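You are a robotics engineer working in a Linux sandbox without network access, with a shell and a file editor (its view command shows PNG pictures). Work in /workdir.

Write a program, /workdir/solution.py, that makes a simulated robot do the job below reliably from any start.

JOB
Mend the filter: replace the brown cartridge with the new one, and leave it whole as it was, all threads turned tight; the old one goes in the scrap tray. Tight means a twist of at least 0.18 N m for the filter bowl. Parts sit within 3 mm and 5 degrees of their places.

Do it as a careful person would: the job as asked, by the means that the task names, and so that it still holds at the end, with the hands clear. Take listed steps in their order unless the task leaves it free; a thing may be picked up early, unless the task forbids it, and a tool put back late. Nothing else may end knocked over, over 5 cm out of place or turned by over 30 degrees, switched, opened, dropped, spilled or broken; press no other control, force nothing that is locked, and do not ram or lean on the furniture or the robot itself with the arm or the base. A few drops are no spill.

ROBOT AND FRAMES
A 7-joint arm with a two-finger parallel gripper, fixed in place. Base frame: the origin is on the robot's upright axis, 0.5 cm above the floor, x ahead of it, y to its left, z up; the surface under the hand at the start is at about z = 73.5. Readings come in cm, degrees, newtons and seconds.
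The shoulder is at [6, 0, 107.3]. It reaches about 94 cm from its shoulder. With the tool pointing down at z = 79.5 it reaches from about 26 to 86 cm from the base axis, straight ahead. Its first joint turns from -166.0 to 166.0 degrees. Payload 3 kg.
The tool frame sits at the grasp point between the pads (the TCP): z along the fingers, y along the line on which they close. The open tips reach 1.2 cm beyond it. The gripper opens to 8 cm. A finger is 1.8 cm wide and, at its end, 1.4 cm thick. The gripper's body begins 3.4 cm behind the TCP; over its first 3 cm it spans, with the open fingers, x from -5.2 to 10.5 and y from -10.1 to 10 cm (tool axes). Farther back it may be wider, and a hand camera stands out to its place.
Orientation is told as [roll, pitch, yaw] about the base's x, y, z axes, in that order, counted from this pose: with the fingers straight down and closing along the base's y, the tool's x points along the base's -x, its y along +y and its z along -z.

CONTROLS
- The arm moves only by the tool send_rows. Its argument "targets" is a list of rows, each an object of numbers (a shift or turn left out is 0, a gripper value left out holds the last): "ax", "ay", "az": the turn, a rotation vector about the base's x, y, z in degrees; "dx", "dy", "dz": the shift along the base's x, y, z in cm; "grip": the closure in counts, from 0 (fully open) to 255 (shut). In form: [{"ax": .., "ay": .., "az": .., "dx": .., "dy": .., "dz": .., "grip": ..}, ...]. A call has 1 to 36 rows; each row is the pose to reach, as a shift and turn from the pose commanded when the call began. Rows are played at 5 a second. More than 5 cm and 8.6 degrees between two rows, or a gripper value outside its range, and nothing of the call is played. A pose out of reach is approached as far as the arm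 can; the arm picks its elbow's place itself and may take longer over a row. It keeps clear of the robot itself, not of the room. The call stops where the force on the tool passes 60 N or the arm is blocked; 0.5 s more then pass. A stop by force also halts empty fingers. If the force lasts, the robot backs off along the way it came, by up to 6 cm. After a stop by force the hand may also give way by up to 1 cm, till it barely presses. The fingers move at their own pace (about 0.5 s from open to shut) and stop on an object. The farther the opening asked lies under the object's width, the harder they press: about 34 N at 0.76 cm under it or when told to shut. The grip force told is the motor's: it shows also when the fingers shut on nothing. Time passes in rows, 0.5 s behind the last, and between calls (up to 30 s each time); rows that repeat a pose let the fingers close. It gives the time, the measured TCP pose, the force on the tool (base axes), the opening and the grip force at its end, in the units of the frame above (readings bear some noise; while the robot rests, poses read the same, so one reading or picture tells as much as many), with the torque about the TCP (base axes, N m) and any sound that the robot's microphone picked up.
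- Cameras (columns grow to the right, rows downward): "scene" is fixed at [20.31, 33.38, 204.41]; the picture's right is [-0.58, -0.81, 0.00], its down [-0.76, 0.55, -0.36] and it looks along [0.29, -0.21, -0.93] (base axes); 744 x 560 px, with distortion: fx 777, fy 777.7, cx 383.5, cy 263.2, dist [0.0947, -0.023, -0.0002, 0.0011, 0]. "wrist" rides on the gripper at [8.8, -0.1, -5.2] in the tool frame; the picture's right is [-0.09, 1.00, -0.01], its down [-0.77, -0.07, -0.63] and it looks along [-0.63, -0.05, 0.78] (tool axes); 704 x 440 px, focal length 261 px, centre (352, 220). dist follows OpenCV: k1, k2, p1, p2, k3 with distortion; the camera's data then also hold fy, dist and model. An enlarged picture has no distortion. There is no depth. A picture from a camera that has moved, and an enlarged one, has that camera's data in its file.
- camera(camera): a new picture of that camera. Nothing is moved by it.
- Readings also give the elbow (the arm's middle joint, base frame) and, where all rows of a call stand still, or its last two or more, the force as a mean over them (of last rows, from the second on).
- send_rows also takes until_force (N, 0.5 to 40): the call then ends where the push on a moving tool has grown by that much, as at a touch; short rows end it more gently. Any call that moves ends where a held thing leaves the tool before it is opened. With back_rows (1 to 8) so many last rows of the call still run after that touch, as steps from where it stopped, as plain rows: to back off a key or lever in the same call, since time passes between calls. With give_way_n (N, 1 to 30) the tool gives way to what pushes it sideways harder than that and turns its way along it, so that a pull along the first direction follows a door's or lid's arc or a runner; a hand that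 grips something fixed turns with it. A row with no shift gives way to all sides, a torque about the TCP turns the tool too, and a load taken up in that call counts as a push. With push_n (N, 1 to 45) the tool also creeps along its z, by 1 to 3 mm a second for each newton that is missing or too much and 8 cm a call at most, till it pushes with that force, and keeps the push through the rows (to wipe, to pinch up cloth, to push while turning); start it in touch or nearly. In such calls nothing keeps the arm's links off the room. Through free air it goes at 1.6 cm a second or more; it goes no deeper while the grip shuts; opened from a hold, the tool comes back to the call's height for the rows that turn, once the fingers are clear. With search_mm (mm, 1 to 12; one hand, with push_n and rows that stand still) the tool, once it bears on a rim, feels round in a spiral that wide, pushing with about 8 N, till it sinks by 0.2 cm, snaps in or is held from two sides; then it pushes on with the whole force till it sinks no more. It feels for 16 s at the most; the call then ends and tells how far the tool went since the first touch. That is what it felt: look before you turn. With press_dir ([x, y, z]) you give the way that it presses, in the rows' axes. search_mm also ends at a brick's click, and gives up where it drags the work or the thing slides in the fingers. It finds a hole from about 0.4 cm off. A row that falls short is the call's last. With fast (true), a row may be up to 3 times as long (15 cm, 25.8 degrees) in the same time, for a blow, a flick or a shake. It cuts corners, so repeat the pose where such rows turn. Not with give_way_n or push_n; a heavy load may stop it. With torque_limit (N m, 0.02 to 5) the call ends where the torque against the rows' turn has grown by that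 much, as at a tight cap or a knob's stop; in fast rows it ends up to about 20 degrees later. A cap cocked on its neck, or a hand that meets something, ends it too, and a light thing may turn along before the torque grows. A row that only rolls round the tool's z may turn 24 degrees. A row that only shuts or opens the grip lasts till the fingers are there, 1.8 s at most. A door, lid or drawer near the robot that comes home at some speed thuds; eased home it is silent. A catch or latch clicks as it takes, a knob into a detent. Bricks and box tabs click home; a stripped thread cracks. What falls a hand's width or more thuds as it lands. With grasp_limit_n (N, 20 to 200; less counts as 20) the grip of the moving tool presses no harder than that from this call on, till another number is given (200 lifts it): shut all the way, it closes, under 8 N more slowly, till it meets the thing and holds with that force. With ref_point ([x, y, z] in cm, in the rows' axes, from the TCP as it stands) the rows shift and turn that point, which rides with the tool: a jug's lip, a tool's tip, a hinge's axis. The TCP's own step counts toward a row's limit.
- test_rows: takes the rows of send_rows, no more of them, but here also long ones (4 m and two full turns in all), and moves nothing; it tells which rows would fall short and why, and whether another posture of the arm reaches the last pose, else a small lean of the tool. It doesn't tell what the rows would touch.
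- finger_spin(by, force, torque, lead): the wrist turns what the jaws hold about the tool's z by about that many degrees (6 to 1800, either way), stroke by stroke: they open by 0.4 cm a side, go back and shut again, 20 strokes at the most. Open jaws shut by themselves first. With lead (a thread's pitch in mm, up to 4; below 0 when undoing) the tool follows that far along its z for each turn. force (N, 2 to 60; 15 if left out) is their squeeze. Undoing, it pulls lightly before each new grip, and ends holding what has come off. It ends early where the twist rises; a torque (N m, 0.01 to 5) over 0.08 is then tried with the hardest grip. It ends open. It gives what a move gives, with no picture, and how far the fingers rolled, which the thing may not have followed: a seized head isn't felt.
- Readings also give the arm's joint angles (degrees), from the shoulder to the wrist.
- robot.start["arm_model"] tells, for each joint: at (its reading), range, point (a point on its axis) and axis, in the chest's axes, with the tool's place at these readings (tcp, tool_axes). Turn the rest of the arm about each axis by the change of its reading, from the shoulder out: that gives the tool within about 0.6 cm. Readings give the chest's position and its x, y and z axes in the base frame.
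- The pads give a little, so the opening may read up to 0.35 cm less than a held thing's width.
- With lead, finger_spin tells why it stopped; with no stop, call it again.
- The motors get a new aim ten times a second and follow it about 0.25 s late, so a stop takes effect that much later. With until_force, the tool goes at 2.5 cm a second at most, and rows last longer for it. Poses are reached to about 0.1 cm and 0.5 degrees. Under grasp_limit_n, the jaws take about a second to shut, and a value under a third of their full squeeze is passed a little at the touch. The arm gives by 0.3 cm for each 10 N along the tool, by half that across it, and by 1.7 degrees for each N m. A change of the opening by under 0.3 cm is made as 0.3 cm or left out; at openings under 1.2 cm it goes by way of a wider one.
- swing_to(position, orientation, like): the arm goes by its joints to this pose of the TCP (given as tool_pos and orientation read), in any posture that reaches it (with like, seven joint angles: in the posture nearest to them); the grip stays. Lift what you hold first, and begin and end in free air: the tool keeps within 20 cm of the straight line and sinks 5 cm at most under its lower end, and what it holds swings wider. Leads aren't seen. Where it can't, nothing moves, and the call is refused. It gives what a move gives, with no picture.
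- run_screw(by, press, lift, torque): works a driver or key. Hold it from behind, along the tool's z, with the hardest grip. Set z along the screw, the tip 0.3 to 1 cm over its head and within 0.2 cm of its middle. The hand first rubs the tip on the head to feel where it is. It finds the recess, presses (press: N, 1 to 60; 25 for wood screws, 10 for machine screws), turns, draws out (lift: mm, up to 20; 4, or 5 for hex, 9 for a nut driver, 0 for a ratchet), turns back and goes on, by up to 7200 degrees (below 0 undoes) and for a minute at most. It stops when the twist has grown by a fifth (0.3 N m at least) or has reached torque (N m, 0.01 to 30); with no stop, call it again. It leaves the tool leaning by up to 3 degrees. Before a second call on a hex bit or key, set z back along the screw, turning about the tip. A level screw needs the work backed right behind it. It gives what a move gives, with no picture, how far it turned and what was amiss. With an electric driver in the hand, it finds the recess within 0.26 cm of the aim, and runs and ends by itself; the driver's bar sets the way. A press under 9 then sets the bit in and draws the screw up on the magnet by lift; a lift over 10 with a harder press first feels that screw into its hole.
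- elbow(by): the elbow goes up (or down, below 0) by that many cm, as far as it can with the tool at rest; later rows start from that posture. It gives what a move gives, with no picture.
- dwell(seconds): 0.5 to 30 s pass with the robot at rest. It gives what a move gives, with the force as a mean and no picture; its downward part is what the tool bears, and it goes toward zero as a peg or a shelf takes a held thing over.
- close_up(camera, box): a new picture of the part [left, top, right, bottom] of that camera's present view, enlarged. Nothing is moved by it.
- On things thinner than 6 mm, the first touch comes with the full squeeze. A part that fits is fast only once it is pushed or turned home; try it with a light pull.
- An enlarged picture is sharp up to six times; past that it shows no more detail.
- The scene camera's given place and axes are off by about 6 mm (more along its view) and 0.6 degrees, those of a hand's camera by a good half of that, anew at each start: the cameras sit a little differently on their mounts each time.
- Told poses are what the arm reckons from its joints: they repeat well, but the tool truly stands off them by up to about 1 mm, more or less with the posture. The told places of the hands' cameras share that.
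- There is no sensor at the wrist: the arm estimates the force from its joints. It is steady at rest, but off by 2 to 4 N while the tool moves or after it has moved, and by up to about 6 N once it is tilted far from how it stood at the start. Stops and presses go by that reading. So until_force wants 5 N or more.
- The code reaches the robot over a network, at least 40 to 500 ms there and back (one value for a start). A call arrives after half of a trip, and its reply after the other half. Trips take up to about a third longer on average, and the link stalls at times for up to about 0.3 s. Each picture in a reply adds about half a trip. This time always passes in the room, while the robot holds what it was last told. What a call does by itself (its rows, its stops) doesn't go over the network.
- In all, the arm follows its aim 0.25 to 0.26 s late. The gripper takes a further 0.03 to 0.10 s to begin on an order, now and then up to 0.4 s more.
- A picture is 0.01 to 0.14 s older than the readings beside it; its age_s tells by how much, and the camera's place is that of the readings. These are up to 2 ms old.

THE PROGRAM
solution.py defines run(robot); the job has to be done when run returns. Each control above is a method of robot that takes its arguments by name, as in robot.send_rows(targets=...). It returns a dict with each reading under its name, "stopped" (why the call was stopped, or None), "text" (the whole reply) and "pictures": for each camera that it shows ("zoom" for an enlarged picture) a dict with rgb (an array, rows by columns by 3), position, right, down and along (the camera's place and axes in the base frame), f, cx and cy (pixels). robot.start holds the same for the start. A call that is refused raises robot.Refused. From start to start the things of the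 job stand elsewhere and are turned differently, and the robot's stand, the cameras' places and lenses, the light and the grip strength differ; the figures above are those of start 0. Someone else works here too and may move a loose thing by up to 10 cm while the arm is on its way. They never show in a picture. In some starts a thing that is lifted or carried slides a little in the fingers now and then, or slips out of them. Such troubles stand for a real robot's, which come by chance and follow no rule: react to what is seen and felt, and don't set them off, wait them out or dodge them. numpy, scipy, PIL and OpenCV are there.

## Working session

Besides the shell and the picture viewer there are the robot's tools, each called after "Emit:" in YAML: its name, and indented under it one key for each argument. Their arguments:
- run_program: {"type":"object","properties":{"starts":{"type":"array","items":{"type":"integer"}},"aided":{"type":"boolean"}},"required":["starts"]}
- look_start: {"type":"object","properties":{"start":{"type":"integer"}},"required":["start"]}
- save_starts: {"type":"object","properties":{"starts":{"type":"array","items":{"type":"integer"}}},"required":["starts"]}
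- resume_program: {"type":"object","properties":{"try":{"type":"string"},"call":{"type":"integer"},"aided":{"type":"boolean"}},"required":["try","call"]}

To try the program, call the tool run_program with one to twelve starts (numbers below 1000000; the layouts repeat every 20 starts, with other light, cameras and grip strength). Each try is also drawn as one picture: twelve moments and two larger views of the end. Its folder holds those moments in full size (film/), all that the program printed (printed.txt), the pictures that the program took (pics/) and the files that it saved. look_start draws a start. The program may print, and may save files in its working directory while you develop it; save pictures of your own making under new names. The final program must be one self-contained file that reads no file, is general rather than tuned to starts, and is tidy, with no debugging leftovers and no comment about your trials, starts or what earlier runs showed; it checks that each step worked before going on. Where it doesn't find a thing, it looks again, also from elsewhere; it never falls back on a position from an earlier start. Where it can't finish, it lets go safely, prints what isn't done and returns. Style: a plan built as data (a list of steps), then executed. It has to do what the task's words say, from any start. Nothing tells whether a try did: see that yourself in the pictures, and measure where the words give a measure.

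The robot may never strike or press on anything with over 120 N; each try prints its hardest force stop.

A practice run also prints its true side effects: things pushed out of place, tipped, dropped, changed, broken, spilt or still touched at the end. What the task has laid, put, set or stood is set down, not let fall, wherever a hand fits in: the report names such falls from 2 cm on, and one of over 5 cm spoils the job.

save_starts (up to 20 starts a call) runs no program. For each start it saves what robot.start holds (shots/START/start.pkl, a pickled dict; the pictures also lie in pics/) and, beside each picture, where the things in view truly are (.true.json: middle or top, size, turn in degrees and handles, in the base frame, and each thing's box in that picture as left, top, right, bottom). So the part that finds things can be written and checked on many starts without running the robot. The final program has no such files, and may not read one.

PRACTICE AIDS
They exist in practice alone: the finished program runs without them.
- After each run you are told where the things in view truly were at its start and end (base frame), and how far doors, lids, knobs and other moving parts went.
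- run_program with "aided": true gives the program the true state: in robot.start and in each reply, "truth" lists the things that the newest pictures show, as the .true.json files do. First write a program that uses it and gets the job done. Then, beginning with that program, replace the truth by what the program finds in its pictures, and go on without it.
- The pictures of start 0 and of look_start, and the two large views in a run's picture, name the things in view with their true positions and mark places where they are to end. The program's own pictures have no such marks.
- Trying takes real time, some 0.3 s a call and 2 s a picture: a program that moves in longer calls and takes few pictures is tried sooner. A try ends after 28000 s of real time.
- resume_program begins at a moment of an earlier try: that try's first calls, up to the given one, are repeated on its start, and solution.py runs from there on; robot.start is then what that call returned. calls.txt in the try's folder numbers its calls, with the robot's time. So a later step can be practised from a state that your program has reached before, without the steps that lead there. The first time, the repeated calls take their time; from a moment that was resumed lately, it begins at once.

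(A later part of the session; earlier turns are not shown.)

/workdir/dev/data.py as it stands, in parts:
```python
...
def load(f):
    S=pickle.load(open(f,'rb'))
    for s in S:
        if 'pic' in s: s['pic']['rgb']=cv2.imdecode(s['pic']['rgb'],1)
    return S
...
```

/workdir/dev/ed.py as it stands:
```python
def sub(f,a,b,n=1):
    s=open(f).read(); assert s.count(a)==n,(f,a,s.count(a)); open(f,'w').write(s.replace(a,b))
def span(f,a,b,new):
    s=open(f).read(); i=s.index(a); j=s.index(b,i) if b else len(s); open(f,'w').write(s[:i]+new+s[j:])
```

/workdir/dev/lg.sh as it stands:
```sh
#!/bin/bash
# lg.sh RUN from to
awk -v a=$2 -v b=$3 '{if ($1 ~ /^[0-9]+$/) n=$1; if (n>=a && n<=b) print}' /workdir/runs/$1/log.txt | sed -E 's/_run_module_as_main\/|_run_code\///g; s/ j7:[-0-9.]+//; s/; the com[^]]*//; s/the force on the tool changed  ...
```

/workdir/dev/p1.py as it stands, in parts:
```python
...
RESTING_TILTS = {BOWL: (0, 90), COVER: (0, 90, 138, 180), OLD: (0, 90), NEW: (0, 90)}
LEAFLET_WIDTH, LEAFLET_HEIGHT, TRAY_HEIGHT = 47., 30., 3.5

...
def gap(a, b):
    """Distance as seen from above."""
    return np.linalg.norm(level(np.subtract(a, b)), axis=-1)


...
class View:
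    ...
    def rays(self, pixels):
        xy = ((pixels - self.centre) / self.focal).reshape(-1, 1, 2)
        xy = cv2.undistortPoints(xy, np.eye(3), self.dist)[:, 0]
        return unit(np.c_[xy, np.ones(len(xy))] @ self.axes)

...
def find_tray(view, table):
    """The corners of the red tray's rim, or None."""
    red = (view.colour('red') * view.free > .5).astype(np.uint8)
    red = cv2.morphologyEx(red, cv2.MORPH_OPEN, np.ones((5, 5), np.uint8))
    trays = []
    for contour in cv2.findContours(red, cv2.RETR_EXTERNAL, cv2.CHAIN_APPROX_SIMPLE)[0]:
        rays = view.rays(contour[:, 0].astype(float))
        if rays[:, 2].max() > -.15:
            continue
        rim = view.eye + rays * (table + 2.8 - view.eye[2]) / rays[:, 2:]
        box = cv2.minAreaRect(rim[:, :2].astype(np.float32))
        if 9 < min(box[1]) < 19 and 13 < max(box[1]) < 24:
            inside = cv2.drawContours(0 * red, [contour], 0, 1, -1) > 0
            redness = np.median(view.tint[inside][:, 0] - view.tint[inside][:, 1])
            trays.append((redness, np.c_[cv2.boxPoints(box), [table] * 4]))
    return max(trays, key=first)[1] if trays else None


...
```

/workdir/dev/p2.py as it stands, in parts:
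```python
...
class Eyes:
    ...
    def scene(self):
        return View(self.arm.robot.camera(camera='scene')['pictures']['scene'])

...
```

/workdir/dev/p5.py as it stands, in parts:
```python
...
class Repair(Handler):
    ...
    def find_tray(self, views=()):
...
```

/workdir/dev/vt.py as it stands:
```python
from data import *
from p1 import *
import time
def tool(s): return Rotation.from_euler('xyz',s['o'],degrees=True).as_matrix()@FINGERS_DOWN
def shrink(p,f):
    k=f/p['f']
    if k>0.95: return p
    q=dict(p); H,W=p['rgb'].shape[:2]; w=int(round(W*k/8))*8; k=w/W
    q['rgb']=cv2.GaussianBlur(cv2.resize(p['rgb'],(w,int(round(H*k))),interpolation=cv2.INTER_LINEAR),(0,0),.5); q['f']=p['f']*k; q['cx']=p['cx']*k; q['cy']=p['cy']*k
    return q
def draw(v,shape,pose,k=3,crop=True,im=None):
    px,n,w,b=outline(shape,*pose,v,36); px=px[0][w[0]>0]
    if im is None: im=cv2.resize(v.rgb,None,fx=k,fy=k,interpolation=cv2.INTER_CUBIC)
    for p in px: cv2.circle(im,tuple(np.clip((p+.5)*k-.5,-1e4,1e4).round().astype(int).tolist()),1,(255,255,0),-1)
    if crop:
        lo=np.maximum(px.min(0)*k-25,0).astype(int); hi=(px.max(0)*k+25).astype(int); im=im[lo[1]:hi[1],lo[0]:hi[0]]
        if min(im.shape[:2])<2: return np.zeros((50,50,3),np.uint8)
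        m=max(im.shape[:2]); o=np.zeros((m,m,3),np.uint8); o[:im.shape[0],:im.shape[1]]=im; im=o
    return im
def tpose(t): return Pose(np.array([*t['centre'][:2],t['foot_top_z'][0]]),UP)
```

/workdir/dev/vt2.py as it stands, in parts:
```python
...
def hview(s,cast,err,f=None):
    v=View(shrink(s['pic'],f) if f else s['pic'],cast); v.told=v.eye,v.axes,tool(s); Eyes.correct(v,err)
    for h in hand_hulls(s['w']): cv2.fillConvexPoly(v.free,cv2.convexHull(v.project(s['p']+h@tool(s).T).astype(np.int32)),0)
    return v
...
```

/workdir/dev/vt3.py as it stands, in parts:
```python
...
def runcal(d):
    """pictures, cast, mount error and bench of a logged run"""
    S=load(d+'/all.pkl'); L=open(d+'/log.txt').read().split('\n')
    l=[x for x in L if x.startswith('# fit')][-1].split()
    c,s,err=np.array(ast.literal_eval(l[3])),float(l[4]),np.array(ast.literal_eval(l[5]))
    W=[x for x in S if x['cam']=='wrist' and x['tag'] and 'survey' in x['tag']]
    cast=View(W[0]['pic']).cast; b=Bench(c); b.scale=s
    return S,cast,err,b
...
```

```bash
cd /workdir && grep -n " T\[" runs/025_start41/log.txt | cut -c1-60 | head; n=$(grep -m1 "scrap_old/lift_off" runs/025_start41/log.txt | cut -d' ' -f1); dev/lg.sh 025_start41 $n $((n+42)) | sed 's/scrap_old\///; s/ Tz[-0-9.]*//' | grep -v "hand wrist | $" | cut -c1-230
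```

```text
1:N[49.5,-44.3,78.1] t0 y-69 C[58.4,-24.1,86.2] t0 y-104 B[5
198:159 pick_up/grasp/grip  grasp=30 n=1 t269.9 [66.85,-8.72
199:160 _run_code/scrap_old/pick_up  n=1 t270.7 [66.77,-8.67
200:161 pick_up/set_down/travel  n=20 t276.3 [45.86,-11.13,8
252:201 pick_up/set_down/travel  n=19 t339.1 [42.0,-19.84,79
256:204 pick_up/set_down/lower  until=6 n=17 t343.4 [42.08,-
257:205 set_down/let_go/grip  grasp=30 n=2 t344.7 [41.95,-19
259:207 set_down/let_go/grip  grasp=30 n=3 t346.7 [41.98,-19
420:329 _run_code/scrap_old/travel  n=22 t535.9 [50.35,-18.2
144 lift_off/rise  until=20 grasp=30 n=3 t240.8 [58.47,-24.18,87.26] [-0.1,0.1,-34.6] F[0.3,-0.7,-0.6] w3.84 g30.5 | O[58.4,-24.1,85.0] t0 y-104
# load O 0.77 P([58.49, -24.17, 81.23] t0.1 b55) err [0.09,-0.06,-0.02] tt0
146 travel  n=14 t243.0 [60.82,-16.69,87.1] [0.1,-0.1,-23.9] F[0.0,-0.9,0.5] w1.42 g0.1 ['stopped in row 5: the held thing left the tool] | O[68.6,-7.0,76.4] t92 y-44
147 travel/check/wait dwell secon=2 t245.6 [60.83,-16.71,87.1] [0.0,-0.1,-23.9] F[0.4,-0.6,0.7] w0.1 g0.2 | O[68.3,-7.2,76.3] t90 y-44
148 make_safe/grip  grasp=30 n=1 t246.5 [60.82,-16.71,87.1] [0.0,-0.1,-23.9] F[0.4,-0.5,0.7] w1.58 g0.0 | 
149 make_safe/rise  until=15 n=2 t248.8 [60.78,-16.67,91.12] [0.0,-0.1,-23.9] F[1.1,-0.5,-1.0] w1.58 g0.0 | 
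150 locate/travel  n=13 t252.0 [47.26,-8.83,104.47] [0.1,0.0,-11.9] F[1.6,-1.3,-0.9] w1.58 g0.0 | 
152 locate/travel  n=5 t253.9 [43.9,-15.27,104.49] [0.3,0.0,-21.8] F[-0.2,-1.6,0.7] w1.58 g0.0 | 
# anywhere O [0.0,0.1,0.56] P([66.28, -9.92, 75.92] t87.9 b47) err [0.52,0.03,-0.24] tt90
# righting O 34.09 P([70.93, -4.45, 76.68] t92.1 b-132) -80.13 range(-90, 181, 15) err [0.08,0.0,0.24] tt90
154 pick_up/grasp/grip  grasp=30 n=1 t256.5 [43.91,-15.26,104.49] [0.2,0.0,-21.8] F[-0.4,-1.5,0.9] w7.26 g0.0 | 
155 pick_up/grasp/travel  n=18 t260.8 [66.85,-8.78,80.88] [0.0,-11.8,47.2] F[-0.6,-0.5,-0.6] w7.26 g0.1 | 
# near O 0.84 P([71.01, -4.39, 76.31] t89.7 b-134) err [0.1,0.12,0.03] tt90
157 pick_up/grasp  n=1 t262.0 [66.82,-8.7,80.8] [0.0,-11.8,46.1] F[-1.6,-0.6,0.1] w7.26 g0.2 | 
158 pick_up/grasp  until=8 n=4 t264.2 [66.9,-8.77,76.81] [0.0,-11.8,46.2] F[0.0,-1.3,0.5] w7.26 g0.1 | 
159 pick_up/grasp/grip  grasp=30 n=1 t269.9 [66.85,-8.72,76.81] [-0.1,-11.7,45.9] F[0.9,-1.4,0.9] w4.05 g29.0 | O[68.4,-7.2,76.2] t90 y-45 T[64.5,0.6,76.2] t0 y-134
160 pick_up  n=1 t270.7 [66.77,-8.67,78.75] [-0.1,-11.7,45.9] F[0.6,-0.5,-1.8] w4.05 g28.9 | O[68.4,-7.2,78.2] t90 y-45 T[64.5,0.6,78.2] t0 y-134
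161 pick_up/set_down/travel  n=20 t276.3 [45.86,-11.13,82.52] [-0.3,80.1,88.7] F[-0.9,-2.3,1.0] w0.64 g0.1 | B[43.6,-25.4,80.1] t0 y-78 O[45.7,-20.7,76.3] t90 y-128 T[38.9,-8.1,76.2] t0 y-115
162 travel/check/wait dwell secon=2 t278.9 [45.86,-11.13,82.51] [-0.2,80.0,88.8] F[-1.0,-1.8,1.0] w0.0 g5.8 | 
163 make_safe/grip  grasp=30 n=1 t280.0 [45.86,-11.13,82.52] [-0.3,80.0,88.7] F[-1.0,-1.9,1.0] w1.5 g0.0 | 
164 make_safe/rise  until=15 n=2 t282.2 [45.87,-11.11,86.54] [-0.2,80.0,88.8] F[-2.1,-2.0,0.2] w1.5 g0.1 | 
165 locate/travel  n=27 t288.3 [39.59,-5.34,104.45] [-0.1,0.0,-9.1] F[0.1,-0.4,-0.2] w1.5 g0.1 | 
167 locate/travel  n=6 t290.4 [37.37,-13.06,104.47] [0.3,0.0,-22.6] F[-0.5,0.1,0.0] w1.5 g0.1 | 
# anywhere O [0.01,0.25,0.71] P([48.93, -23.16, 76.08] t91.7 b141) err [0.3,-0.12,-0.33] tt90
# righting O inf P([48.65, -22.86, 76.62] t91.7 b141) None None err [0.02,0.18,0.21] tt90
169 make_room/grasp/grip  grasp=30 n=1 t293.1 [37.38,-13.04,104.47] [0.2,0.0,-22.5] F[-0.6,0.1,0.1] w6.82 g0.1 | 
170 make_room/grasp/travel  n=13 t296.3 [43.45,-24.1,89.8] [-0.1,0.2,-32.8] F[-1.3,-0.5,1.2] w6.82 g0.0 | 
# near B 0.6 P([43.59, -25.44, 74.41] t0.0 b0) err [-0.01,-0.04,0.11] tt0
172 pick_up/make_room/grasp  n=1 t297.5 [43.57,-25.5,89.76] [-0.1,0.2,-32.7] F[-1.4,-0.6,1.5] w6.82 g0.0 | 
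173 pick_up/make_room/grasp  until=8 n=4 t299.7 [43.57,-25.49,85.73] [-0.2,0.2,-32.8] F[-1.4,-0.7,1.3] w6.82 g0.1 | 
# near B 0.48 P([43.55, -25.41, 74.45] t0.0 b0) err [-0.05,-0.01,0.15] tt0
175 make_room/grasp/grip  grasp=30 n=1 t302.1 [43.58,-25.48,85.74] [-0.2,0.2,-32.7] F[-1.5,-0.7,1.3] w3.26 g29.7 | B[43.5,-25.4,80.1] t0 y-78
176 pick_up/make_room  n=1 t302.9 [43.54,-25.41,87.73] [-0.2,0.2,-32.7] F[-0.4,-1.2,-0.4] w3.26 g29.7 | B[43.5,-25.4,82.1] t0 y-78
# load B 0.55 P([43.54, -25.42, 76.48] t0.2 b57) err [0.05,-0.01,0.18] tt0
178 park/look_round/hand wrist | B[43.6,-25.4,82.1] t0 y-78
179 park/look_round/scene scene | 
# near N 0.91 P([49.59, -44.42, 74.35] t0.0 b0) err [0.09,-0.12,0.0] tt0
# near C 0.81 P([38.37, -36.55, 74.35] t0.0 b0) err [0.07,0.05,-0.0] tt0
180 park/set_down/travel  n=10 t306.5 [50.93,-11.66,87.64] [0.1,0.3,-14.6] F[-0.6,-0.3,-0.9] w3.26 g29.9 | B[50.9,-11.6,82.0] t0 y-60
# load B 0.48 P([50.88, -11.59, 76.39] t0.1 b-59) err [-0.01,-0.0,0.19] tt0
182 make_room/park/set_down  n=1 t307.7 [50.92,-11.68,87.65] [0.1,0.3,-14.7] F[-0.4,-0.3,-1.0] w3.26 g29.3 | B[50.9,-11.6,82.1] t0 y-60
183 park/set_down/lower  until=6 n=17 t310.9 [50.96,-11.6,85.73] [0.1,0.3,-14.7] F[-0.8,-0.2,-0.7] w3.26 g29.3 ['stopped in row 13: touch; the co'] | B[50.9,-11.6,80.1] t0 y-60
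184 set_down/let_go/grip  grasp=30 n=2 t312.6 [50.96,-11.6,85.74] [0.1,0.3,-14.7] F[-0.7,-0.4,-0.1] w4.06 g0.0 | B[50.9,-11.5,80.1] t0 y-60
185 set_down/let_go/rise  n=1 t313.4 [50.94,-11.64,86.04] [0.1,0.3,-14.7] F[-1.1,-0.2,-0.3] w4.06 g0.1 | 
186 set_down/let_go/grip  grasp=30 n=3 t314.7 [50.96,-11.64,86.04] [0.1,0.3,-14.7] F[-1.1,-0.1,-0.4] w6.78 g0.1 | 
```

View /workdir/runs/025_start41/film.png

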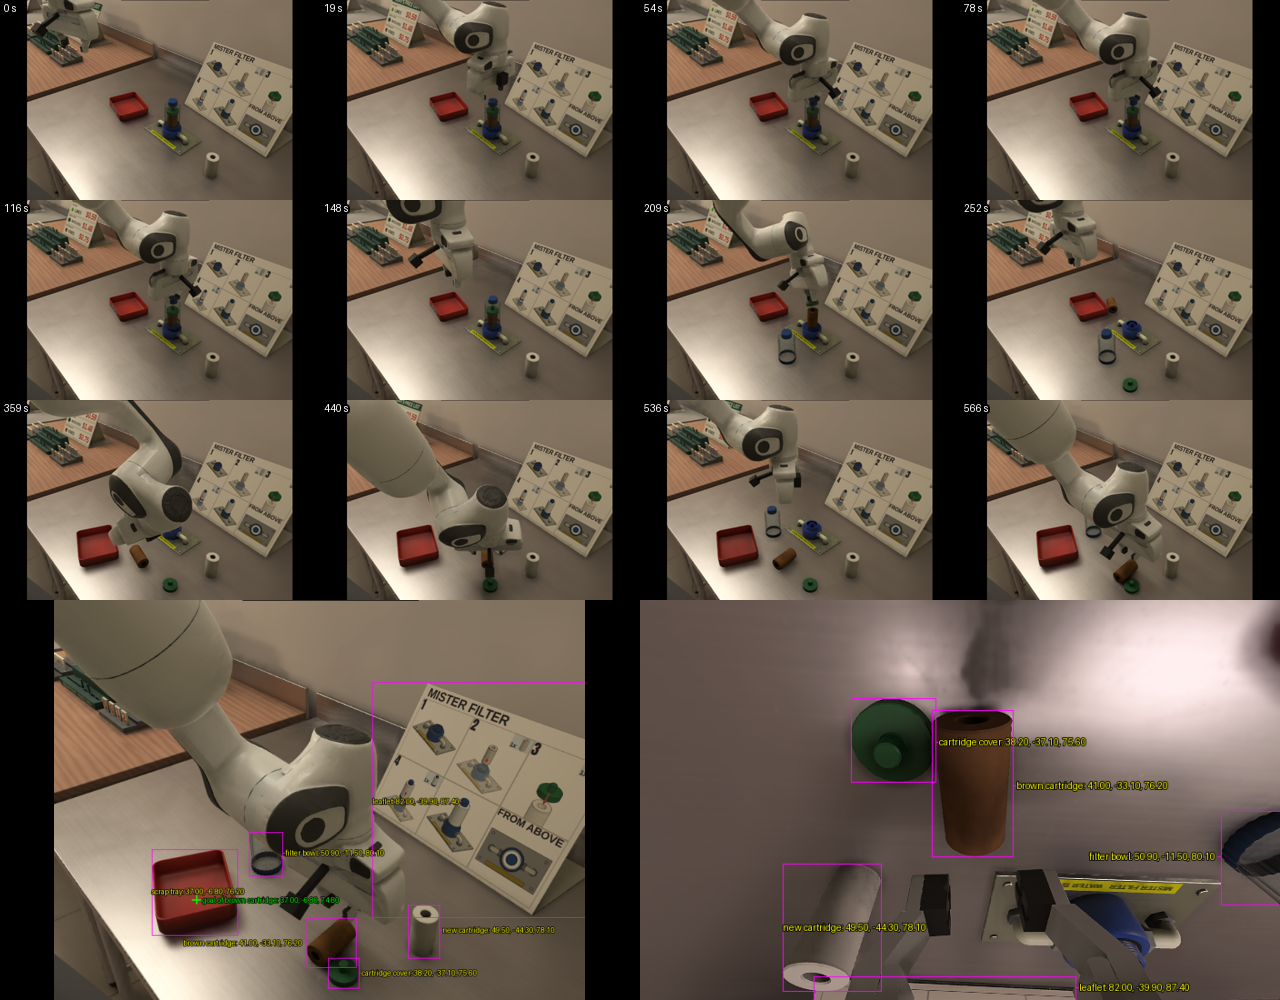

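```bash
cd /workdir && (dev/lg.sh 025_start41 193 250; dev/lg.sh 025_start41 320 346) | sed 's/scrap_old\///; s/ Tz[-0-9.]*//; s/ F\[[^]]*\]//' | grep -v "hand wrist | $\|let_go.*| $\|make_safe.*| $\|locate/travel" | cut -c1-200
```

```text
# anywhere O [0.01,0.28,0.76] P([49.0, -23.2, 76.06] t92.3 b141) err [0.38,-0.16,-0.39] tt90
# righting O 55.47 P([42.85, -18.31, 76.4] t87.7 b-38) 0 (-90, 90) err [0.07,0.05,0.25] tt90
194 pick_up/grasp/grip  grasp=30 n=1 t324.2 [34.26,-18.85,104.48] [0.0,-0.2,-33.7] w7.98 g0.0 | 
195 pick_up/grasp/travel  n=15 t327.9 [47.54,-22.12,81.14] [-0.2,0.1,-53.4] w7.98 g0.1 | 
# near O 0.72 P([42.73, -18.38, 76.24] t88.1 b-38) err [-0.02,0.0,0.06] tt90
197 pick_up/grasp  n=1 t329.1 [47.42,-22.13,80.93] [-0.2,0.1,-52.9] w7.98 g0.1 | 
198 pick_up/grasp  until=8 n=4 t331.3 [47.44,-22.14,76.95] [-0.2,0.1,-52.9] w7.98 g0.0 | 
199 pick_up/grasp/grip  grasp=30 n=1 t333.8 [47.45,-22.14,76.97] [-0.2,0.0,-52.9] w4.03 g26.9 | O[45.8,-20.6,76.2] t90 y-133
200 pick_up  n=1 t334.6 [47.43,-22.1,78.97] [-0.2,0.0,-52.9] w4.02 g26.8 | O[45.9,-20.6,78.2] t89 y-134
201 pick_up/set_down/travel  n=19 t339.1 [42.0,-19.84,79.19] [-0.2,0.0,58.4] w4.0 g29.3 | O[41.1,-21.8,78.4] t89 y-22 T[37.8,-7.7,76.2] t0 y-121
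# load O 0.42 P([39.6, -24.24, 75.94] t68.3 b62) err [0.11,0.65,-1.07] tt89
203 pick_up/set_down  n=3 t340.6 [41.98,-19.87,79.16] [-0.4,19.8,54.6] w4.0 g29.3 | O[40.9,-21.9,79.1] t109 y-32
204 pick_up/set_down/lower  until=6 n=17 t343.4 [42.08,-19.81,77.65] [-0.3,19.5,54.6] w4.0 g29.3 ['stopped in row 11: touch; the co'] | O[41.0,-21.9,77.6] t108 y-32 T[37.8,-7.7,76.2] t0 y-122
205 set_down/let_go/grip  grasp=30 n=2 t344.7 [41.95,-19.83,77.62] [-0.7,19.7,54.5] w4.8 g0.1 | O[40.9,-22.3,76.3] t90 y-27 T[37.5,-7.4,76.2] t0 y-123
206 set_down/let_go/rise  n=1 t345.5 [41.96,-19.83,77.96] [-0.7,19.6,54.5] w4.8 g0.1 | O[40.5,-22.0,76.3] t90 y-27
207 set_down/let_go/grip  grasp=30 n=3 t346.7 [41.98,-19.85,77.96] [-0.7,19.6,54.5] w7.49 g0.1 | O[41.1,-22.3,76.3] t90 y-27 T[37.1,-6.8,76.2] t0 y-126
# near O 0.86 P([39.42, -25.52, 76.19] t90.2 b62) err [0.06,0.1,-0.12] tt90
210 pick_up/set_down  n=2 t349.0 [41.96,-19.84,82.36] [-0.8,19.6,54.5] w7.49 g0.1 | 
# righting O 18.57 P([42.88, -18.95, 76.17] t89.8 b-117) 38.81 range(-90, 181, 15) err [0.03,0.03,-0.12] tt90
211 pick_up/grasp/grip  grasp=30 n=1 t350.9 [41.97,-19.86,82.34] [-0.7,19.6,54.5] w7.18 g0.1 | 
212 pick_up/grasp/travel  n=34 t358.5 [40.11,-24.08,90.69] [10.3,46.1,-102.8] w7.18 g0.1 | 
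213 pick_up/grasp/travel  n=6 t360.3 [39.97,-24.31,80.66] [-0.2,51.0,-117.7] w7.18 g0.0 | 
# near O 0.79 P([42.77, -19.17, 75.95] t89.1 b-117) err [-0.08,-0.19,-0.29] tt90
215 pick_up/grasp  n=1 t361.6 [39.85,-24.49,80.57] [-0.2,51.0,-117.7] w7.18 g0.0 | 
216 pick_up/grasp  until=8 n=4 t363.8 [39.86,-24.5,76.59] [-0.2,51.0,-117.7] w7.18 g0.0 | 
217 pick_up/grasp/grip  grasp=30 n=1 t366.0 [39.87,-24.46,76.55] [-0.2,50.9,-117.7] w3.82 g29.2 | O[41.0,-22.2,76.3] t90 y-26
218 pick_up  n=1 t366.8 [39.86,-24.51,78.57] [-0.2,50.9,-117.7] w3.82 g29.1 | O[40.9,-22.3,78.3] t90 y-26
219 pick_up/set_down/travel  n=24 t372.4 [42.78,-24.1,82.53] [-0.3,-38.6,-2.9] w3.82 g29.0 | O[43.1,-24.2,80.0] t178 y67
# load O 0.82 P([43.2, -24.27, 76.41] t0.4 b144) err [0.08,-0.05,0.16] tt178
221 pick_up/set_down  n=1 t373.8 [42.78,-24.11,82.52] [-0.3,-38.6,-3.0] w3.82 g29.2 | 
222 pick_up/set_down/lower  until=6 n=17 t377.1 [42.77,-24.11,80.61] [-0.3,-38.6,-3.1] w3.82 g28.6 ['stopped in row 13: touch; the co'] | O[43.0,-24.2,78.1] t179 y67
223 set_down/let_go/grip  grasp=30 n=2 t378.3 [42.78,-24.1,80.61] [-0.3,-38.6,-3.0] w4.62 g0.2 | O[43.0,-24.3,78.1] t180 y67
# near O 0.85 P([43.17, -24.26, 74.43] t0.0 b0) err [0.17,0.04,0.08] tt180
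228 pick_up/set_down  n=2 t382.7 [42.72,-24.11,85.27] [-0.3,-38.6,-3.0] w7.33 g0.1 | 
229 pick_up/grasp/grip  grasp=30 n=1 t383.8 [42.74,-24.12,85.26] [-0.2,-38.6,-3.1] w7.33 g0.0 | 
230 pick_up/grasp/travel  n=20 t388.4 [43.13,-24.3,84.46] [0.0,-0.1,-73.1] w7.33 g0.0 | 
# near O 0.84 P([43.05, -24.37, 74.34] t0.0 b0) err [0.05,-0.07,-0.01] tt180
232 pick_up/grasp  n=1 t389.6 [43.04,-24.33,84.37] [0.0,-0.1,-73.0] w7.33 g0.1 | 
233 pick_up/grasp  until=8 n=4 t391.8 [43.04,-24.37,80.38] [0.0,-0.1,-73.0] w7.33 g0.1 | 
# near O 0.75 P([43.07, -24.38, 74.35] t0.0 b0) err [0.07,-0.08,0.0] tt180
235 pick_up/grasp/grip  grasp=30 n=1 t394.1 [43.03,-24.37,80.34] [0.0,-0.1,-73.0] w3.82 g30.2 | 
236 lift_off/rise  until=20 grasp=30 n=2 t395.4 [43.02,-24.35,81.82] [0.0,-0.1,-73.0] w3.82 g29.9 | O[43.0,-24.3,79.6] t180 y67
# load O 0.73 P([43.05, -24.41, 75.83] t0.0 b39) err [0.05,-0.11,-0.02] tt180
238 travel  n=22 t400.9 [61.96,0.35,85.46] [0.4,-0.2,0.5] w3.82 g30.2 | O[61.9,0.4,83.2] t180 y141
240 find_tray/more_views/travel  n=13 t404.4 [50.79,-4.39,104.48] [0.3,-0.1,-5.2] w3.82 g29.5 | O[50.7,-4.4,102.2] t180 y135
242 find_tray/more_views/travel  n=9 t407.1 [43.84,-17.44,104.47] [0.0,0.1,-24.6] w3.82 g29.6 | O[43.8,-17.4,102.2] t180 y116
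244 find_tray/more_views/travel  n=14 t410.7 [57.13,5.89,104.45] [0.1,-0.1,6.6] w3.82 g29.6 | O[57.1,5.9,102.2] t180 y147
246 find_tray/more_views/travel  n=21 t415.8 [38.47,-31.2,104.47] [0.2,0.0,-43.5] w3.82 g29.2 | O[38.4,-31.1,102.2] t180 y97
248 make_safe/rise  until=15 n=1 t417.3 [38.5,-31.25,105.98] [0.3,0.0,-43.5] w3.82 g30.3 | O[38.5,-31.2,103.7] t180 y97
249 park/look_at_load/hand wrist | O[38.4,-31.2,103.7] t180 y97
# load O 0.76 P([38.59, -31.26, 99.96] t0.3 b-115) err [0.18,-0.08,0.01] tt180
250 park/look_round/hand wrist | O[38.4,-31.1,103.7] t180 y97
320 pick_up/grasp/grip  grasp=30 n=1 t524.4 [43.36,-24.09,90.62] [0.1,0.2,-77.6] w7.39 g0.0 | 
321 pick_up/grasp/travel  n=5 t526.1 [43.42,-23.97,84.41] [0.1,0.2,-72.6] w7.39 g0.0 | 
# near O 0.88 P([43.32, -23.98, 74.36] t0.0 b0) err [0.02,-0.08,0.01] tt0
323 pick_up/grasp  n=1 t527.2 [43.41,-23.98,84.45] [0.1,0.1,-72.7] w7.39 g0.0 | 
324 pick_up/grasp  until=8 n=4 t529.4 [43.39,-23.94,80.44] [0.1,0.2,-72.7] w7.39 g0.1 | 
# near O 0.76 P([43.32, -24.01, 74.34] t0.0 b0) err [0.02,-0.11,-0.01] tt0
326 pick_up/grasp/grip  grasp=30 n=1 t531.7 [43.38,-23.92,80.4] [0.1,0.1,-72.7] w3.84 g29.8 | 
327 lift_off/rise  until=20 grasp=30 n=2 t533.0 [43.33,-23.94,81.86] [0.0,0.1,-72.7] w3.84 g29.1 | O[43.3,-23.9,79.6] t0 y-154
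# load O 0.78 P([43.4, -24.04, 75.83] t0.0 b107) err [0.1,-0.14,-0.02] tt0
329 travel  n=22 t535.9 [50.35,-18.25,93.01] [0.1,0.0,-49.8] w0.06 g0.1 ['stopped in row 8: the held thing left the tool] | O[41.3,-24.6,76.3] t90 y83 T[37.0,-6.8,76.2] t0 y-126
330 travel/check/wait dwell secon=2 t538.5 [50.37,-18.25,93.0] [0.1,0.0,-49.9] w0.06 g0.0 | C[38.3,-36.8,75.6] t0 y-142 O[40.3,-33.0,76.2] t90 y83
# anywhere O [0.01,0.15,0.7] P([36.7, -32.66, 76.14] t88.5 b-5) err [0.13,-0.03,0.03] tt90
# righting O 51.77 P([36.65, -32.46, 76.4] t88.5 b-5) 0 (-90, 90) err [0.08,0.17,0.3] tt90
337 pick_up/grasp/grip  grasp=30 n=1 t547.9 [35.91,-16.18,104.46] [-0.1,-0.2,-28.4] w7.26 g0.1 | 
338 pick_up/grasp/travel  n=18 t552.2 [42.6,-33.06,81.03] [0.2,-0.1,-5.6] w7.26 g0.2 | 
# near O 0.8 P([36.71, -32.58, 76.23] t89.9 b-6) err [0.13,-0.02,0.03] tt90
340 pick_up/grasp  n=1 t553.4 [42.72,-33.29,80.72] [0.3,-0.1,-6.6] w7.26 g0.0 | 
341 pick_up/grasp  until=8 n=4 t555.6 [42.66,-33.27,76.72] [0.2,-0.1,-6.6] w7.26 g0.0 | 
342 pick_up/grasp/grip  grasp=30 n=1 t557.9 [42.65,-33.27,76.72] [0.3,0.0,-6.6] w3.71 g30.7 | O[40.3,-33.0,76.2] t90 y84
343 pick_up  n=1 t558.7 [42.67,-33.25,78.78] [0.2,-0.1,-6.6] w3.1 g0.0 | O[41.0,-33.0,76.3] t89 y85
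344 pick_up/check/wait dwell secon=2 t561.4 [42.71,-33.3,79.19] [-0.3,-0.1,-6.6] w1.3 g27.3 | C[38.3,-36.9,75.6] t0 y-142 O[41.0,-33.1,76.2] t90 y83
345 make_safe/grip  grasp=30 n=1 t563.5 [42.65,-33.29,79.36] [-0.2,0.0,-6.6] w2.8 g0.0 | C[38.2,-37.1,75.6] t0 y-142
```

```bash
cd /workdir/dev && cat vt3.py | head -40; python3 - <<'E'
import json,glob
for s in range(0,20):
    for f in glob.glob(f'/workdir/shots/{s}/pics/*scene.true.json'):
        d=json.load(open(f)); d=d if isinstance(d,list) else d.get('things',d)
        print(s,[(t['name'][:5],t.get('size')) for t in d if ('tray' in t['name'] or 'new' in t['name']) and 'size' in t])
E
```

```text
from vt2 import *
import re,ast
def runcal(d):
    """pictures, cast, mount error and bench of a logged run"""
    S=load(d+'/all.pkl'); L=open(d+'/log.txt').read().split('\n')
    l=[x for x in L if x.startswith('# fit')][-1].split()
    c,s,err=np.array(ast.literal_eval(l[3])),float(l[4]),np.array(ast.literal_eval(l[5]))
    W=[x for x in S if x['cam']=='wrist' and x['tag'] and 'survey' in x['tag']]
    cast=View(W[0]['pic']).cast; b=Bench(c); b.scale=s
    return S,cast,err,b
exec(open('p4.py').read()); exec(open('p5.py').read())
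class Fake:
    def __init__(s,j): s.start=start(j)[0]
def parse_pose(l):
    m=re.search(r'P\((\[.*?\]) t([\d.]+) b(-?\d+)\)',l); t=np.radians(float(m[2]))
    return Pose(np.array(ast.literal_eval(m[1])),np.sin(t)*heading(float(m[3]))+np.cos(t)*UP)
def world(d):
    """a Repair in the state at the end of a logged run"""
    S,cast,err,b=runcal(d); r=Repair(Fake(int(d.split('start')[-1])%40)); r.bench=b
    sv=[hview(x,cast,err) for x in S if x['cam']=='wrist' and x['tag'] and 'survey' in x['tag']][:3]
    b.leaflet=find_leaflet(sv,b.table); b.tray=next(t for t in (find_tray(v,b.table) for v in sv) if t is not None)
    for k in (B,C,O,N):
        t=S[-1]['T'][k]
        if t['tilt']<5: b.poses[k]=Pose(np.array(t['centre'])-UP*t['size'][2]/2,UP)
    return r,S,cast,err
0 [('new c', [3.6, 3.6, 7.0]), ('scrap', [16.1, 10.4])]
1 [('new c', [3.9, 3.9, 7.5]), ('scrap', [14.6, 11.7])]
2 [('new c', [3.6, 3.6, 7.0]), ('scrap', [14.2, 11.2])]
3 [('new c', [4.2, 4.2, 8.0]), ('scrap', [14.4, 10.2])]
4 [('new c', [4.0, 4.0, 7.6]), ('scrap', [14.1, 11.4])]
5 [('new c', [3.9, 3.9, 7.5]), ('scrap', [15.6, 10.7])]
6 [('new c', [3.6, 3.6, 6.9]), ('scrap', [15.3, 10.9])]
7 [('new c', [3.7, 3.7, 7.1]), ('scrap', [14.6, 11.8]), ('scrap', [15.6, 12.8, 3.6])]
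8 [('new c', [4.0, 4.0, 7.8]), ('scrap', [15.4, 11.9])]
9 [('new c', [3.8, 3.8, 7.3]), ('scrap', [15.0, 11.3]), ('scrap', [16.0, 12.4, 3.4])]
10 [('new c', [3.6, 3.6, 7.0]), ('scrap', [15.1, 10.3]), ('scrap', [16.1, 11.3, 3.8])]
11 [('new c', [4.1, 4.1, 8.0]), ('scrap', [14.8, 10.7]), ('scrap', [15.8, 11.6, 3.5])]
12 [('new c', [4.0, 4.0, 7.7]), ('scrap', [16.1, 11.8])]
13 [('new c', [3.9, 3.9, 7.6]), ('scrap', [14.5, 10.8])]
14 [('new c', [3.7, 3.7, 7.0]), ('scrap', [15.4, 11.3])]
15 [('new c', [4.0, 4.0, 7.6]), ('scrap', [14.4, 11.5])]
16 [('new c', [3.8, 3.8, 7.3]), ('scrap', [14.0, 11.0]), ('scrap', [14.9, 11.9, 3.3])]
17 [('new c', [4.1, 4.1, 8.0]), ('scrap', [15.0, 11.8]), ('scrap', [16.0, 12.8, 3.5])]
18 [('new c', [3.7, 3.7, 7.1]), ('scrap', [14.9, 10.9]), ('scrap', [15.8, 11.9, 3.3])]
19 [('new c', [3.7, 3.7, 7.1]), ('scrap', [15.5, 10.5]), ('scrap', [16.5, 11.4, 3.7])]
```

```bash
cd /workdir/dev && cat vt2.py | head -30; cat > t14.py <<'E'
from vt3 import *
import glob,sys
E=[]
for d in sorted(glob.glob('/workdir/runs/02[12]_*')):
    S,cast,err,b=runcal(d); t=S[-1]['T']['scrap tray']
    xs=[x for x in S if x['cam']=='wrist' and x['tag'] and x['tag'].endswith('hand/call')]
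    pick=[x for x in xs if 'survey' in x['tag']][:2]+[x for x in xs if x['tag'].endswith(('scrap_old/hand/call','check_tray/hand/call'))]
    out=[]
    for x in pick:
        tr=find_tray(hview(x,cast,err),b.table)
        if tr is None: out.append('   none   '); continue
        sz=sorted(np.linalg.norm(tr[1:3]-tr[:2],axis=1))[::-1]
        out.append('%.1f(%+.1f%+.1f)'%(gap(tr.mean(0),t['centre']),sz[0]-t['size'][0],sz[1]-t['size'][1]))
    print(d[-11:],*out)
E
python3 t14.py
```

```text
from vt import *
def note(*a): LOG.append(a)
LOG=[]
exec(open('p2.py').read()); exec(open('p3.py').read())
np.set_printoptions(precision=2,suppress=True,linewidth=200)
import os
def hview(s,cast,err,f=None):
    v=View(shrink(s['pic'],f) if f else s['pic'],cast); v.told=v.eye,v.axes,tool(s); Eyes.correct(v,err)
    for h in hand_hulls(s['w']): cv2.fillConvexPoly(v.free,cv2.convexHull(v.project(s['p']+h@tool(s).T).astype(np.int32)),0)
    return v
def calib(f):
    A=load(f); S=[s for s in A if 'pic' in s]; cast=View(S[0]['pic']).cast; T=S[0]['T']; F=np.array([*T[B]['centre'][:2],T[N]['foot_top_z'][0]])
    cf=f.replace('shots.pkl','cal.pkl')
    if not os.path.exists(cf):
        top=[s for s in A if s['tag']=='touch'][0]['p'][2]-1.22; s0=T[B]['size'][2]/10.8
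        views=[hview(s,cast,np.zeros(6),S[0]['pic']['f']) for s in [S[0],S[2],S[4],S[6],S[7],S[8]]]
        def model(x):
            s=s0+x[2]
            for v in views: Eyes.correct(v,x[3:])
            return assembly([BOWL,COVER,OLD,HEAD],s),Pose(np.r_[F[:2]+x[:2],top-14.57*s],UP),views
        sh,_,_=model(np.zeros(9)); pairs=[snap(sh,search(sh,grid(F,2.5,.2),UP,[v],.2,rise=.7)[1],v,.1) for v in views]
        x=refine(model,[1,1,.05]+[.3]*6,(.3,.2,.1,.1),pairs); pickle.dump((model(x)[1].foot,s0+x[2],x[3:]),open(cf,'wb'))
    c,s,err=pickle.load(open(cf,'rb')); b=Bench(c); b.scale=s
    sv=[hview(S[i],cast,err) for i in(0,2)]; b.leaflet=find_leaflet(sv,b.table); b.tray=find_tray(sv[0],b.table)
    return S,cast,err,b
021_start20 0.2(+1.0+0.9) 0.4(+1.7+0.6) 0.4(+0.7+0.8)
021_start21 0.1(+1.0+1.0) 0.3(+1.7+0.9) 0.4(+0.8+1.0)
021_start22 0.0(+1.3+0.9) 0.3(+2.0+0.7) 0.5(+0.8+1.0)
021_start23 0.5(+0.0+1.2) 0.6(+0.3+1.6) 0.1(+0.4+0.6)
021_start24 0.1(+0.7+1.6) 0.2(+1.4+1.7) 0.4(+0.8+1.1)
021_start25 0.3(+0.3+1.4) 0.2(+0.7+1.7) 0.4(+0.9+1.1)
021_start26 0.1(+0.4+1.0) 0.2(+0.9+1.2) 0.2(+0.5+0.8)
021_start27 0.3(+1.1+0.6) 0.4(+1.8+0.5) 0.4(+0.6+0.7)
021_start28 0.0(+0.5+1.0) 0.1(+1.0+1.0) 0.3(+0.5+0.7)
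021_start29 0.1(+0.6+1.2) 0.1(+1.2+1.3) 0.5(+0.8+1.1)
021_start30 0.3(+0.7+1.3) 0.2(+1.4+1.4) 0.5(+0.9+1.2)
021_start31 0.0(+0.5+1.0) 0.2(+1.1+1.3) 0.2(+0.4+0.7)
022_start16 0.1(+0.8+0.7) 0.3(+1.4+0.5) 0.2(+0.4+0.8) 0.4(+0.3+1.7)
022_start17 0.1(+1.1+1.0) 0.3(+1.7+0.8) 0.4(+0.6+0.8) 0.2(+0.5+1.6)
022_start18 0.3(+0.7+0.6) 0.5(+1.4+0.5) 0.3(+0.3+0.4) 0.4(+0.2+1.3)
022_start19 0.3(+0.8+0.9) 0.2(+1.5+0.9) 0.5(+1.0+1.2) 0.3(+0.4+2.1)
022_start32 0.2(+1.0+1.2) 0.1(+1.7+1.1) 0.3(+0.8+1.0) 0.4(+0.5+2.2)
022_start33 0.2(+0.2+1.2) 0.2(+0.4+1.5)
022_start34 0.2(+0.8+0.9) 0.2(+1.5+0.9) 0.5(+0.9+1.1) 0.4(+0.4+1.9)
022_start35 0.2(+0.7+1.2) 0.1(+1.2+1.3) 0.5(+0.9+1.1) 0.2(+0.5+2.1)
022_start36 0.0(+0.6+0.7) 0.3(+1.1+0.7) 0.2(+0.2+0.5) 0.5(+0.2+1.5)
022_start37 0.1(+1.3+1.0) 0.1(+1.9+1.0) 0.5(+0.8+0.9) 0.4(+0.6+1.8)
022_start38 0.1(+1.0+0.7) 0.3(+1.7+0.6) 0.3(+0.6+0.6) 0.4(+0.5+1.4)
022_start39 0.2(+0.7+0.9) 0.3(+1.4+0.9) 0.3(+0.6+1.0) 0.5(+0.1+1.9)
```

```bash
cd /workdir/dev && cat > /tmp/e.py <<'E'
from ed import *
span('p1.py',"""        rays = view.rays(contour[:, 0].astype(float))""","""            inside = cv2.drawContours""","""        rays = view.rays(cv2.convexHull(contour)[:, 0].astype(float))
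        if len(rays) < 4 or rays[:, 2].max() > -.15:
            continue
        shadows = [(view.eye + rays * (z - view.eye[2]) / rays[:, 2:])[:, :2] for z in (table, table + TRAY_HEIGHT)]
        area, footprint = cv2.intersectConvexConvex(*(shadow.astype(np.float32) for shadow in shadows))
        box = cv2.minAreaRect(footprint) if area > 1 else None
        if box and 9 < min(box[1]) < 17 and 13 < max(box[1]) < 22:
""")
sub('p1.py','''"""The corners of the red tray's rim, or None."""''','''"""The corners of the red tray, or None."""''')
sub('p1.py','47., 30., 3.5','47., 30., 3.6')
E
PYTHONPATH=. python3 /tmp/e.py && python3 t14.py
```

```text
021_start20 0.1(-0.9-0.6) 0.1(-0.9-0.8) 0.1(-0.5-0.5)
021_start21 0.3(-0.7-0.4) 0.3(-0.7-0.4) 0.1(-0.2-0.3)
021_start22 0.3(-0.8-0.7) 0.2(-0.9-0.9) 0.1(-0.2-0.4)
021_start23 0.1(-0.3-1.1) 0.0(-0.4-1.2) 0.1(-0.5-0.8)
021_start24 0.3(-0.6-0.6) 0.3(-0.6-0.6) 0.1(-0.2-0.4)
021_start25 0.4(-0.3-0.8) 0.4(-0.5-0.9) 0.2(-0.2-0.6)
021_start26 0.3(-0.5-1.0) 0.3(-0.8-1.0) 0.1(-0.5-0.9)
021_start27 0.1(-1.2-0.7) 0.1(-1.1-0.6) 0.1(-0.4-0.3)
021_start28 0.3(-0.6-0.9) 0.3(-0.9-0.9) 0.1(-0.5-0.7)
021_start29 0.4(-0.6-0.9) 0.5(-0.8-0.9) 0.2(-0.3-0.4)
021_start30 0.5(-0.6-0.7) 0.6(-0.6-0.7) 0.3(-0.1-0.4)
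021_start31 0.3(-0.7-0.9) 0.3(-0.8-0.9) 0.0(-0.5-0.7)
022_start16 0.2(-0.8-0.7) 0.2(-1.0-0.9) 0.1(-0.5-0.7) 0.1(-0.4-0.9)
022_start17 0.3(-0.9-0.7) 0.3(-1.0-0.8) 0.1(-0.4-0.5) 0.3(-0.5-0.8)
022_start18 0.0(-1.1-0.9) 0.1(-1.2-0.9) 0.1(-0.7-0.8) 0.0(-0.9-1.0)
022_start19 0.4(-0.6-0.6) 0.5(-0.7-0.6) 0.2(-0.1-0.3) 0.4(-0.1-0.6)
022_start32 0.4(-0.8-0.8) 0.4(-0.8-0.7) 0.0(-0.3-0.5) 0.2(-0.4-0.8)
022_start33 0.2(-0.2-1.0) 0.3(-0.4-1.0)
022_start34 0.5(-0.8-0.6) 0.5(-0.9-0.6) 0.1(-0.2-0.3) 0.4(-0.3-0.6)
022_start35 0.4(-0.4-0.5) 0.4(-0.6-0.6) 0.3(-0.0-0.3) 0.4(-0.0-0.6)
022_start36 0.2(-1.0-0.9) 0.2(-1.2-0.9) 0.2(-0.7-0.9) 0.1(-0.5-1.1)
022_start37 0.4(-0.7-0.5) 0.4(-0.7-0.5) 0.1(-0.2-0.3) 0.3(-0.3-0.6)
022_start38 0.2(-0.9-0.8) 0.2(-1.1-0.8) 0.2(-0.5-0.7) 0.1(-0.6-1.0)
022_start39 0.1(-0.9-0.6) 0.1(-0.9-0.7) 0.0(-0.4-0.4) 0.0(-0.5-0.6)
```

```bash
cd /workdir/dev && cat > /tmp/e.py <<'E'
from ed import *
sub('p1.py',"""        shadows = [(view.eye + rays * (z - view.eye[2]) / rays[:, 2:])[:, :2] for z in (table, table + TRAY_HEIGHT)]
        area, footprint = cv2.intersectConvexConvex(*(shadow.astype(np.float32) for shadow in shadows))
""","""        at_base, at_rim = (np.float32(view.eye + rays * (table + z - view.eye[2]) / rays[:, 2:])[:, :2]
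                           for z in (1., TRAY_HEIGHT - .3))
        area, footprint = cv2.intersectConvexConvex(at_base, at_rim)
""")
E
PYTHONPATH=. python3 /tmp/e.py && python3 t14.py | awk 'NR%2'
```

```text
Traceback (most recent call last):
  File "/workdir/dev/t14.py", line 10, in <module>
    tr=find_tray(hview(x,cast,err),b.table)
  File "/workdir/dev/p1.py", line 338, in find_tray
    area, footprint = cv2.intersectConvexConvex(at_base, at_rim)
                      ~~~~~~~~~~~~~~~~~~~~~~~~~^^^^^^^^^^^^^^^^^
cv2.error: OpenCV(4.12.0) /io/opencv/modules/imgproc/src/geometry.cpp:508: error: (-215:Assertion failed) n >= 0 && m >= 0 in function 'intersectConvexConvex'
```

```bash
cd /workdir/dev && cat > /tmp/e.py <<'E'
from ed import *
sub('p1.py',"(np.float32(view.eye + rays * (table + z - view.eye[2]) / rays[:, 2:])[:, :2]","((view.eye + rays * (table + z - view.eye[2]) / rays[:, 2:])[:, :2].astype(np.float32)")
E
PYTHONPATH=. python3 /tmp/e.py && python3 t14.py | awk 'NR%2'
```

```text
021_start20 0.0(-0.2-0.1) 0.1(+0.0-0.3) 0.1(-0.0-0.0)
021_start22 0.2(-0.0-0.1) 0.1(+0.2-0.3) 0.2(+0.2+0.1)
021_start24 0.2(-0.2+0.2) 0.2(+0.1+0.3) 0.2(+0.1+0.1)
021_start26 0.2(-0.2-0.3) 0.1(-0.2-0.2) 0.1(-0.1-0.3)
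021_start28 0.2(-0.2-0.2) 0.2(-0.2-0.2) 0.2(-0.1-0.2)
021_start30 0.5(-0.1+0.0) 0.4(+0.1+0.1) 0.3(+0.3+0.2)
022_start16 0.1(-0.2-0.2) 0.1(-0.1-0.4) 0.1(-0.2-0.1) 0.1(-0.1+0.0)
022_start18 0.1(-0.5-0.4) 0.2(-0.3-0.4) 0.0(-0.3-0.3) 0.1(-0.5-0.1)
022_start32 0.3(-0.2-0.1) 0.2(+0.1-0.1) 0.2(+0.1+0.1) 0.2(-0.1+0.2)
022_start34 0.4(-0.2-0.1) 0.4(-0.0-0.0) 0.3(+0.2+0.2) 0.3(-0.1+0.3)
022_start36 0.2(-0.4-0.3) 0.1(-0.4-0.3) 0.1(-0.4-0.4) 0.2(-0.3-0.2)
022_start38 0.1(-0.2-0.3) 0.1(-0.1-0.3) 0.1(-0.1-0.2) 0.2(-0.2-0.1)
```

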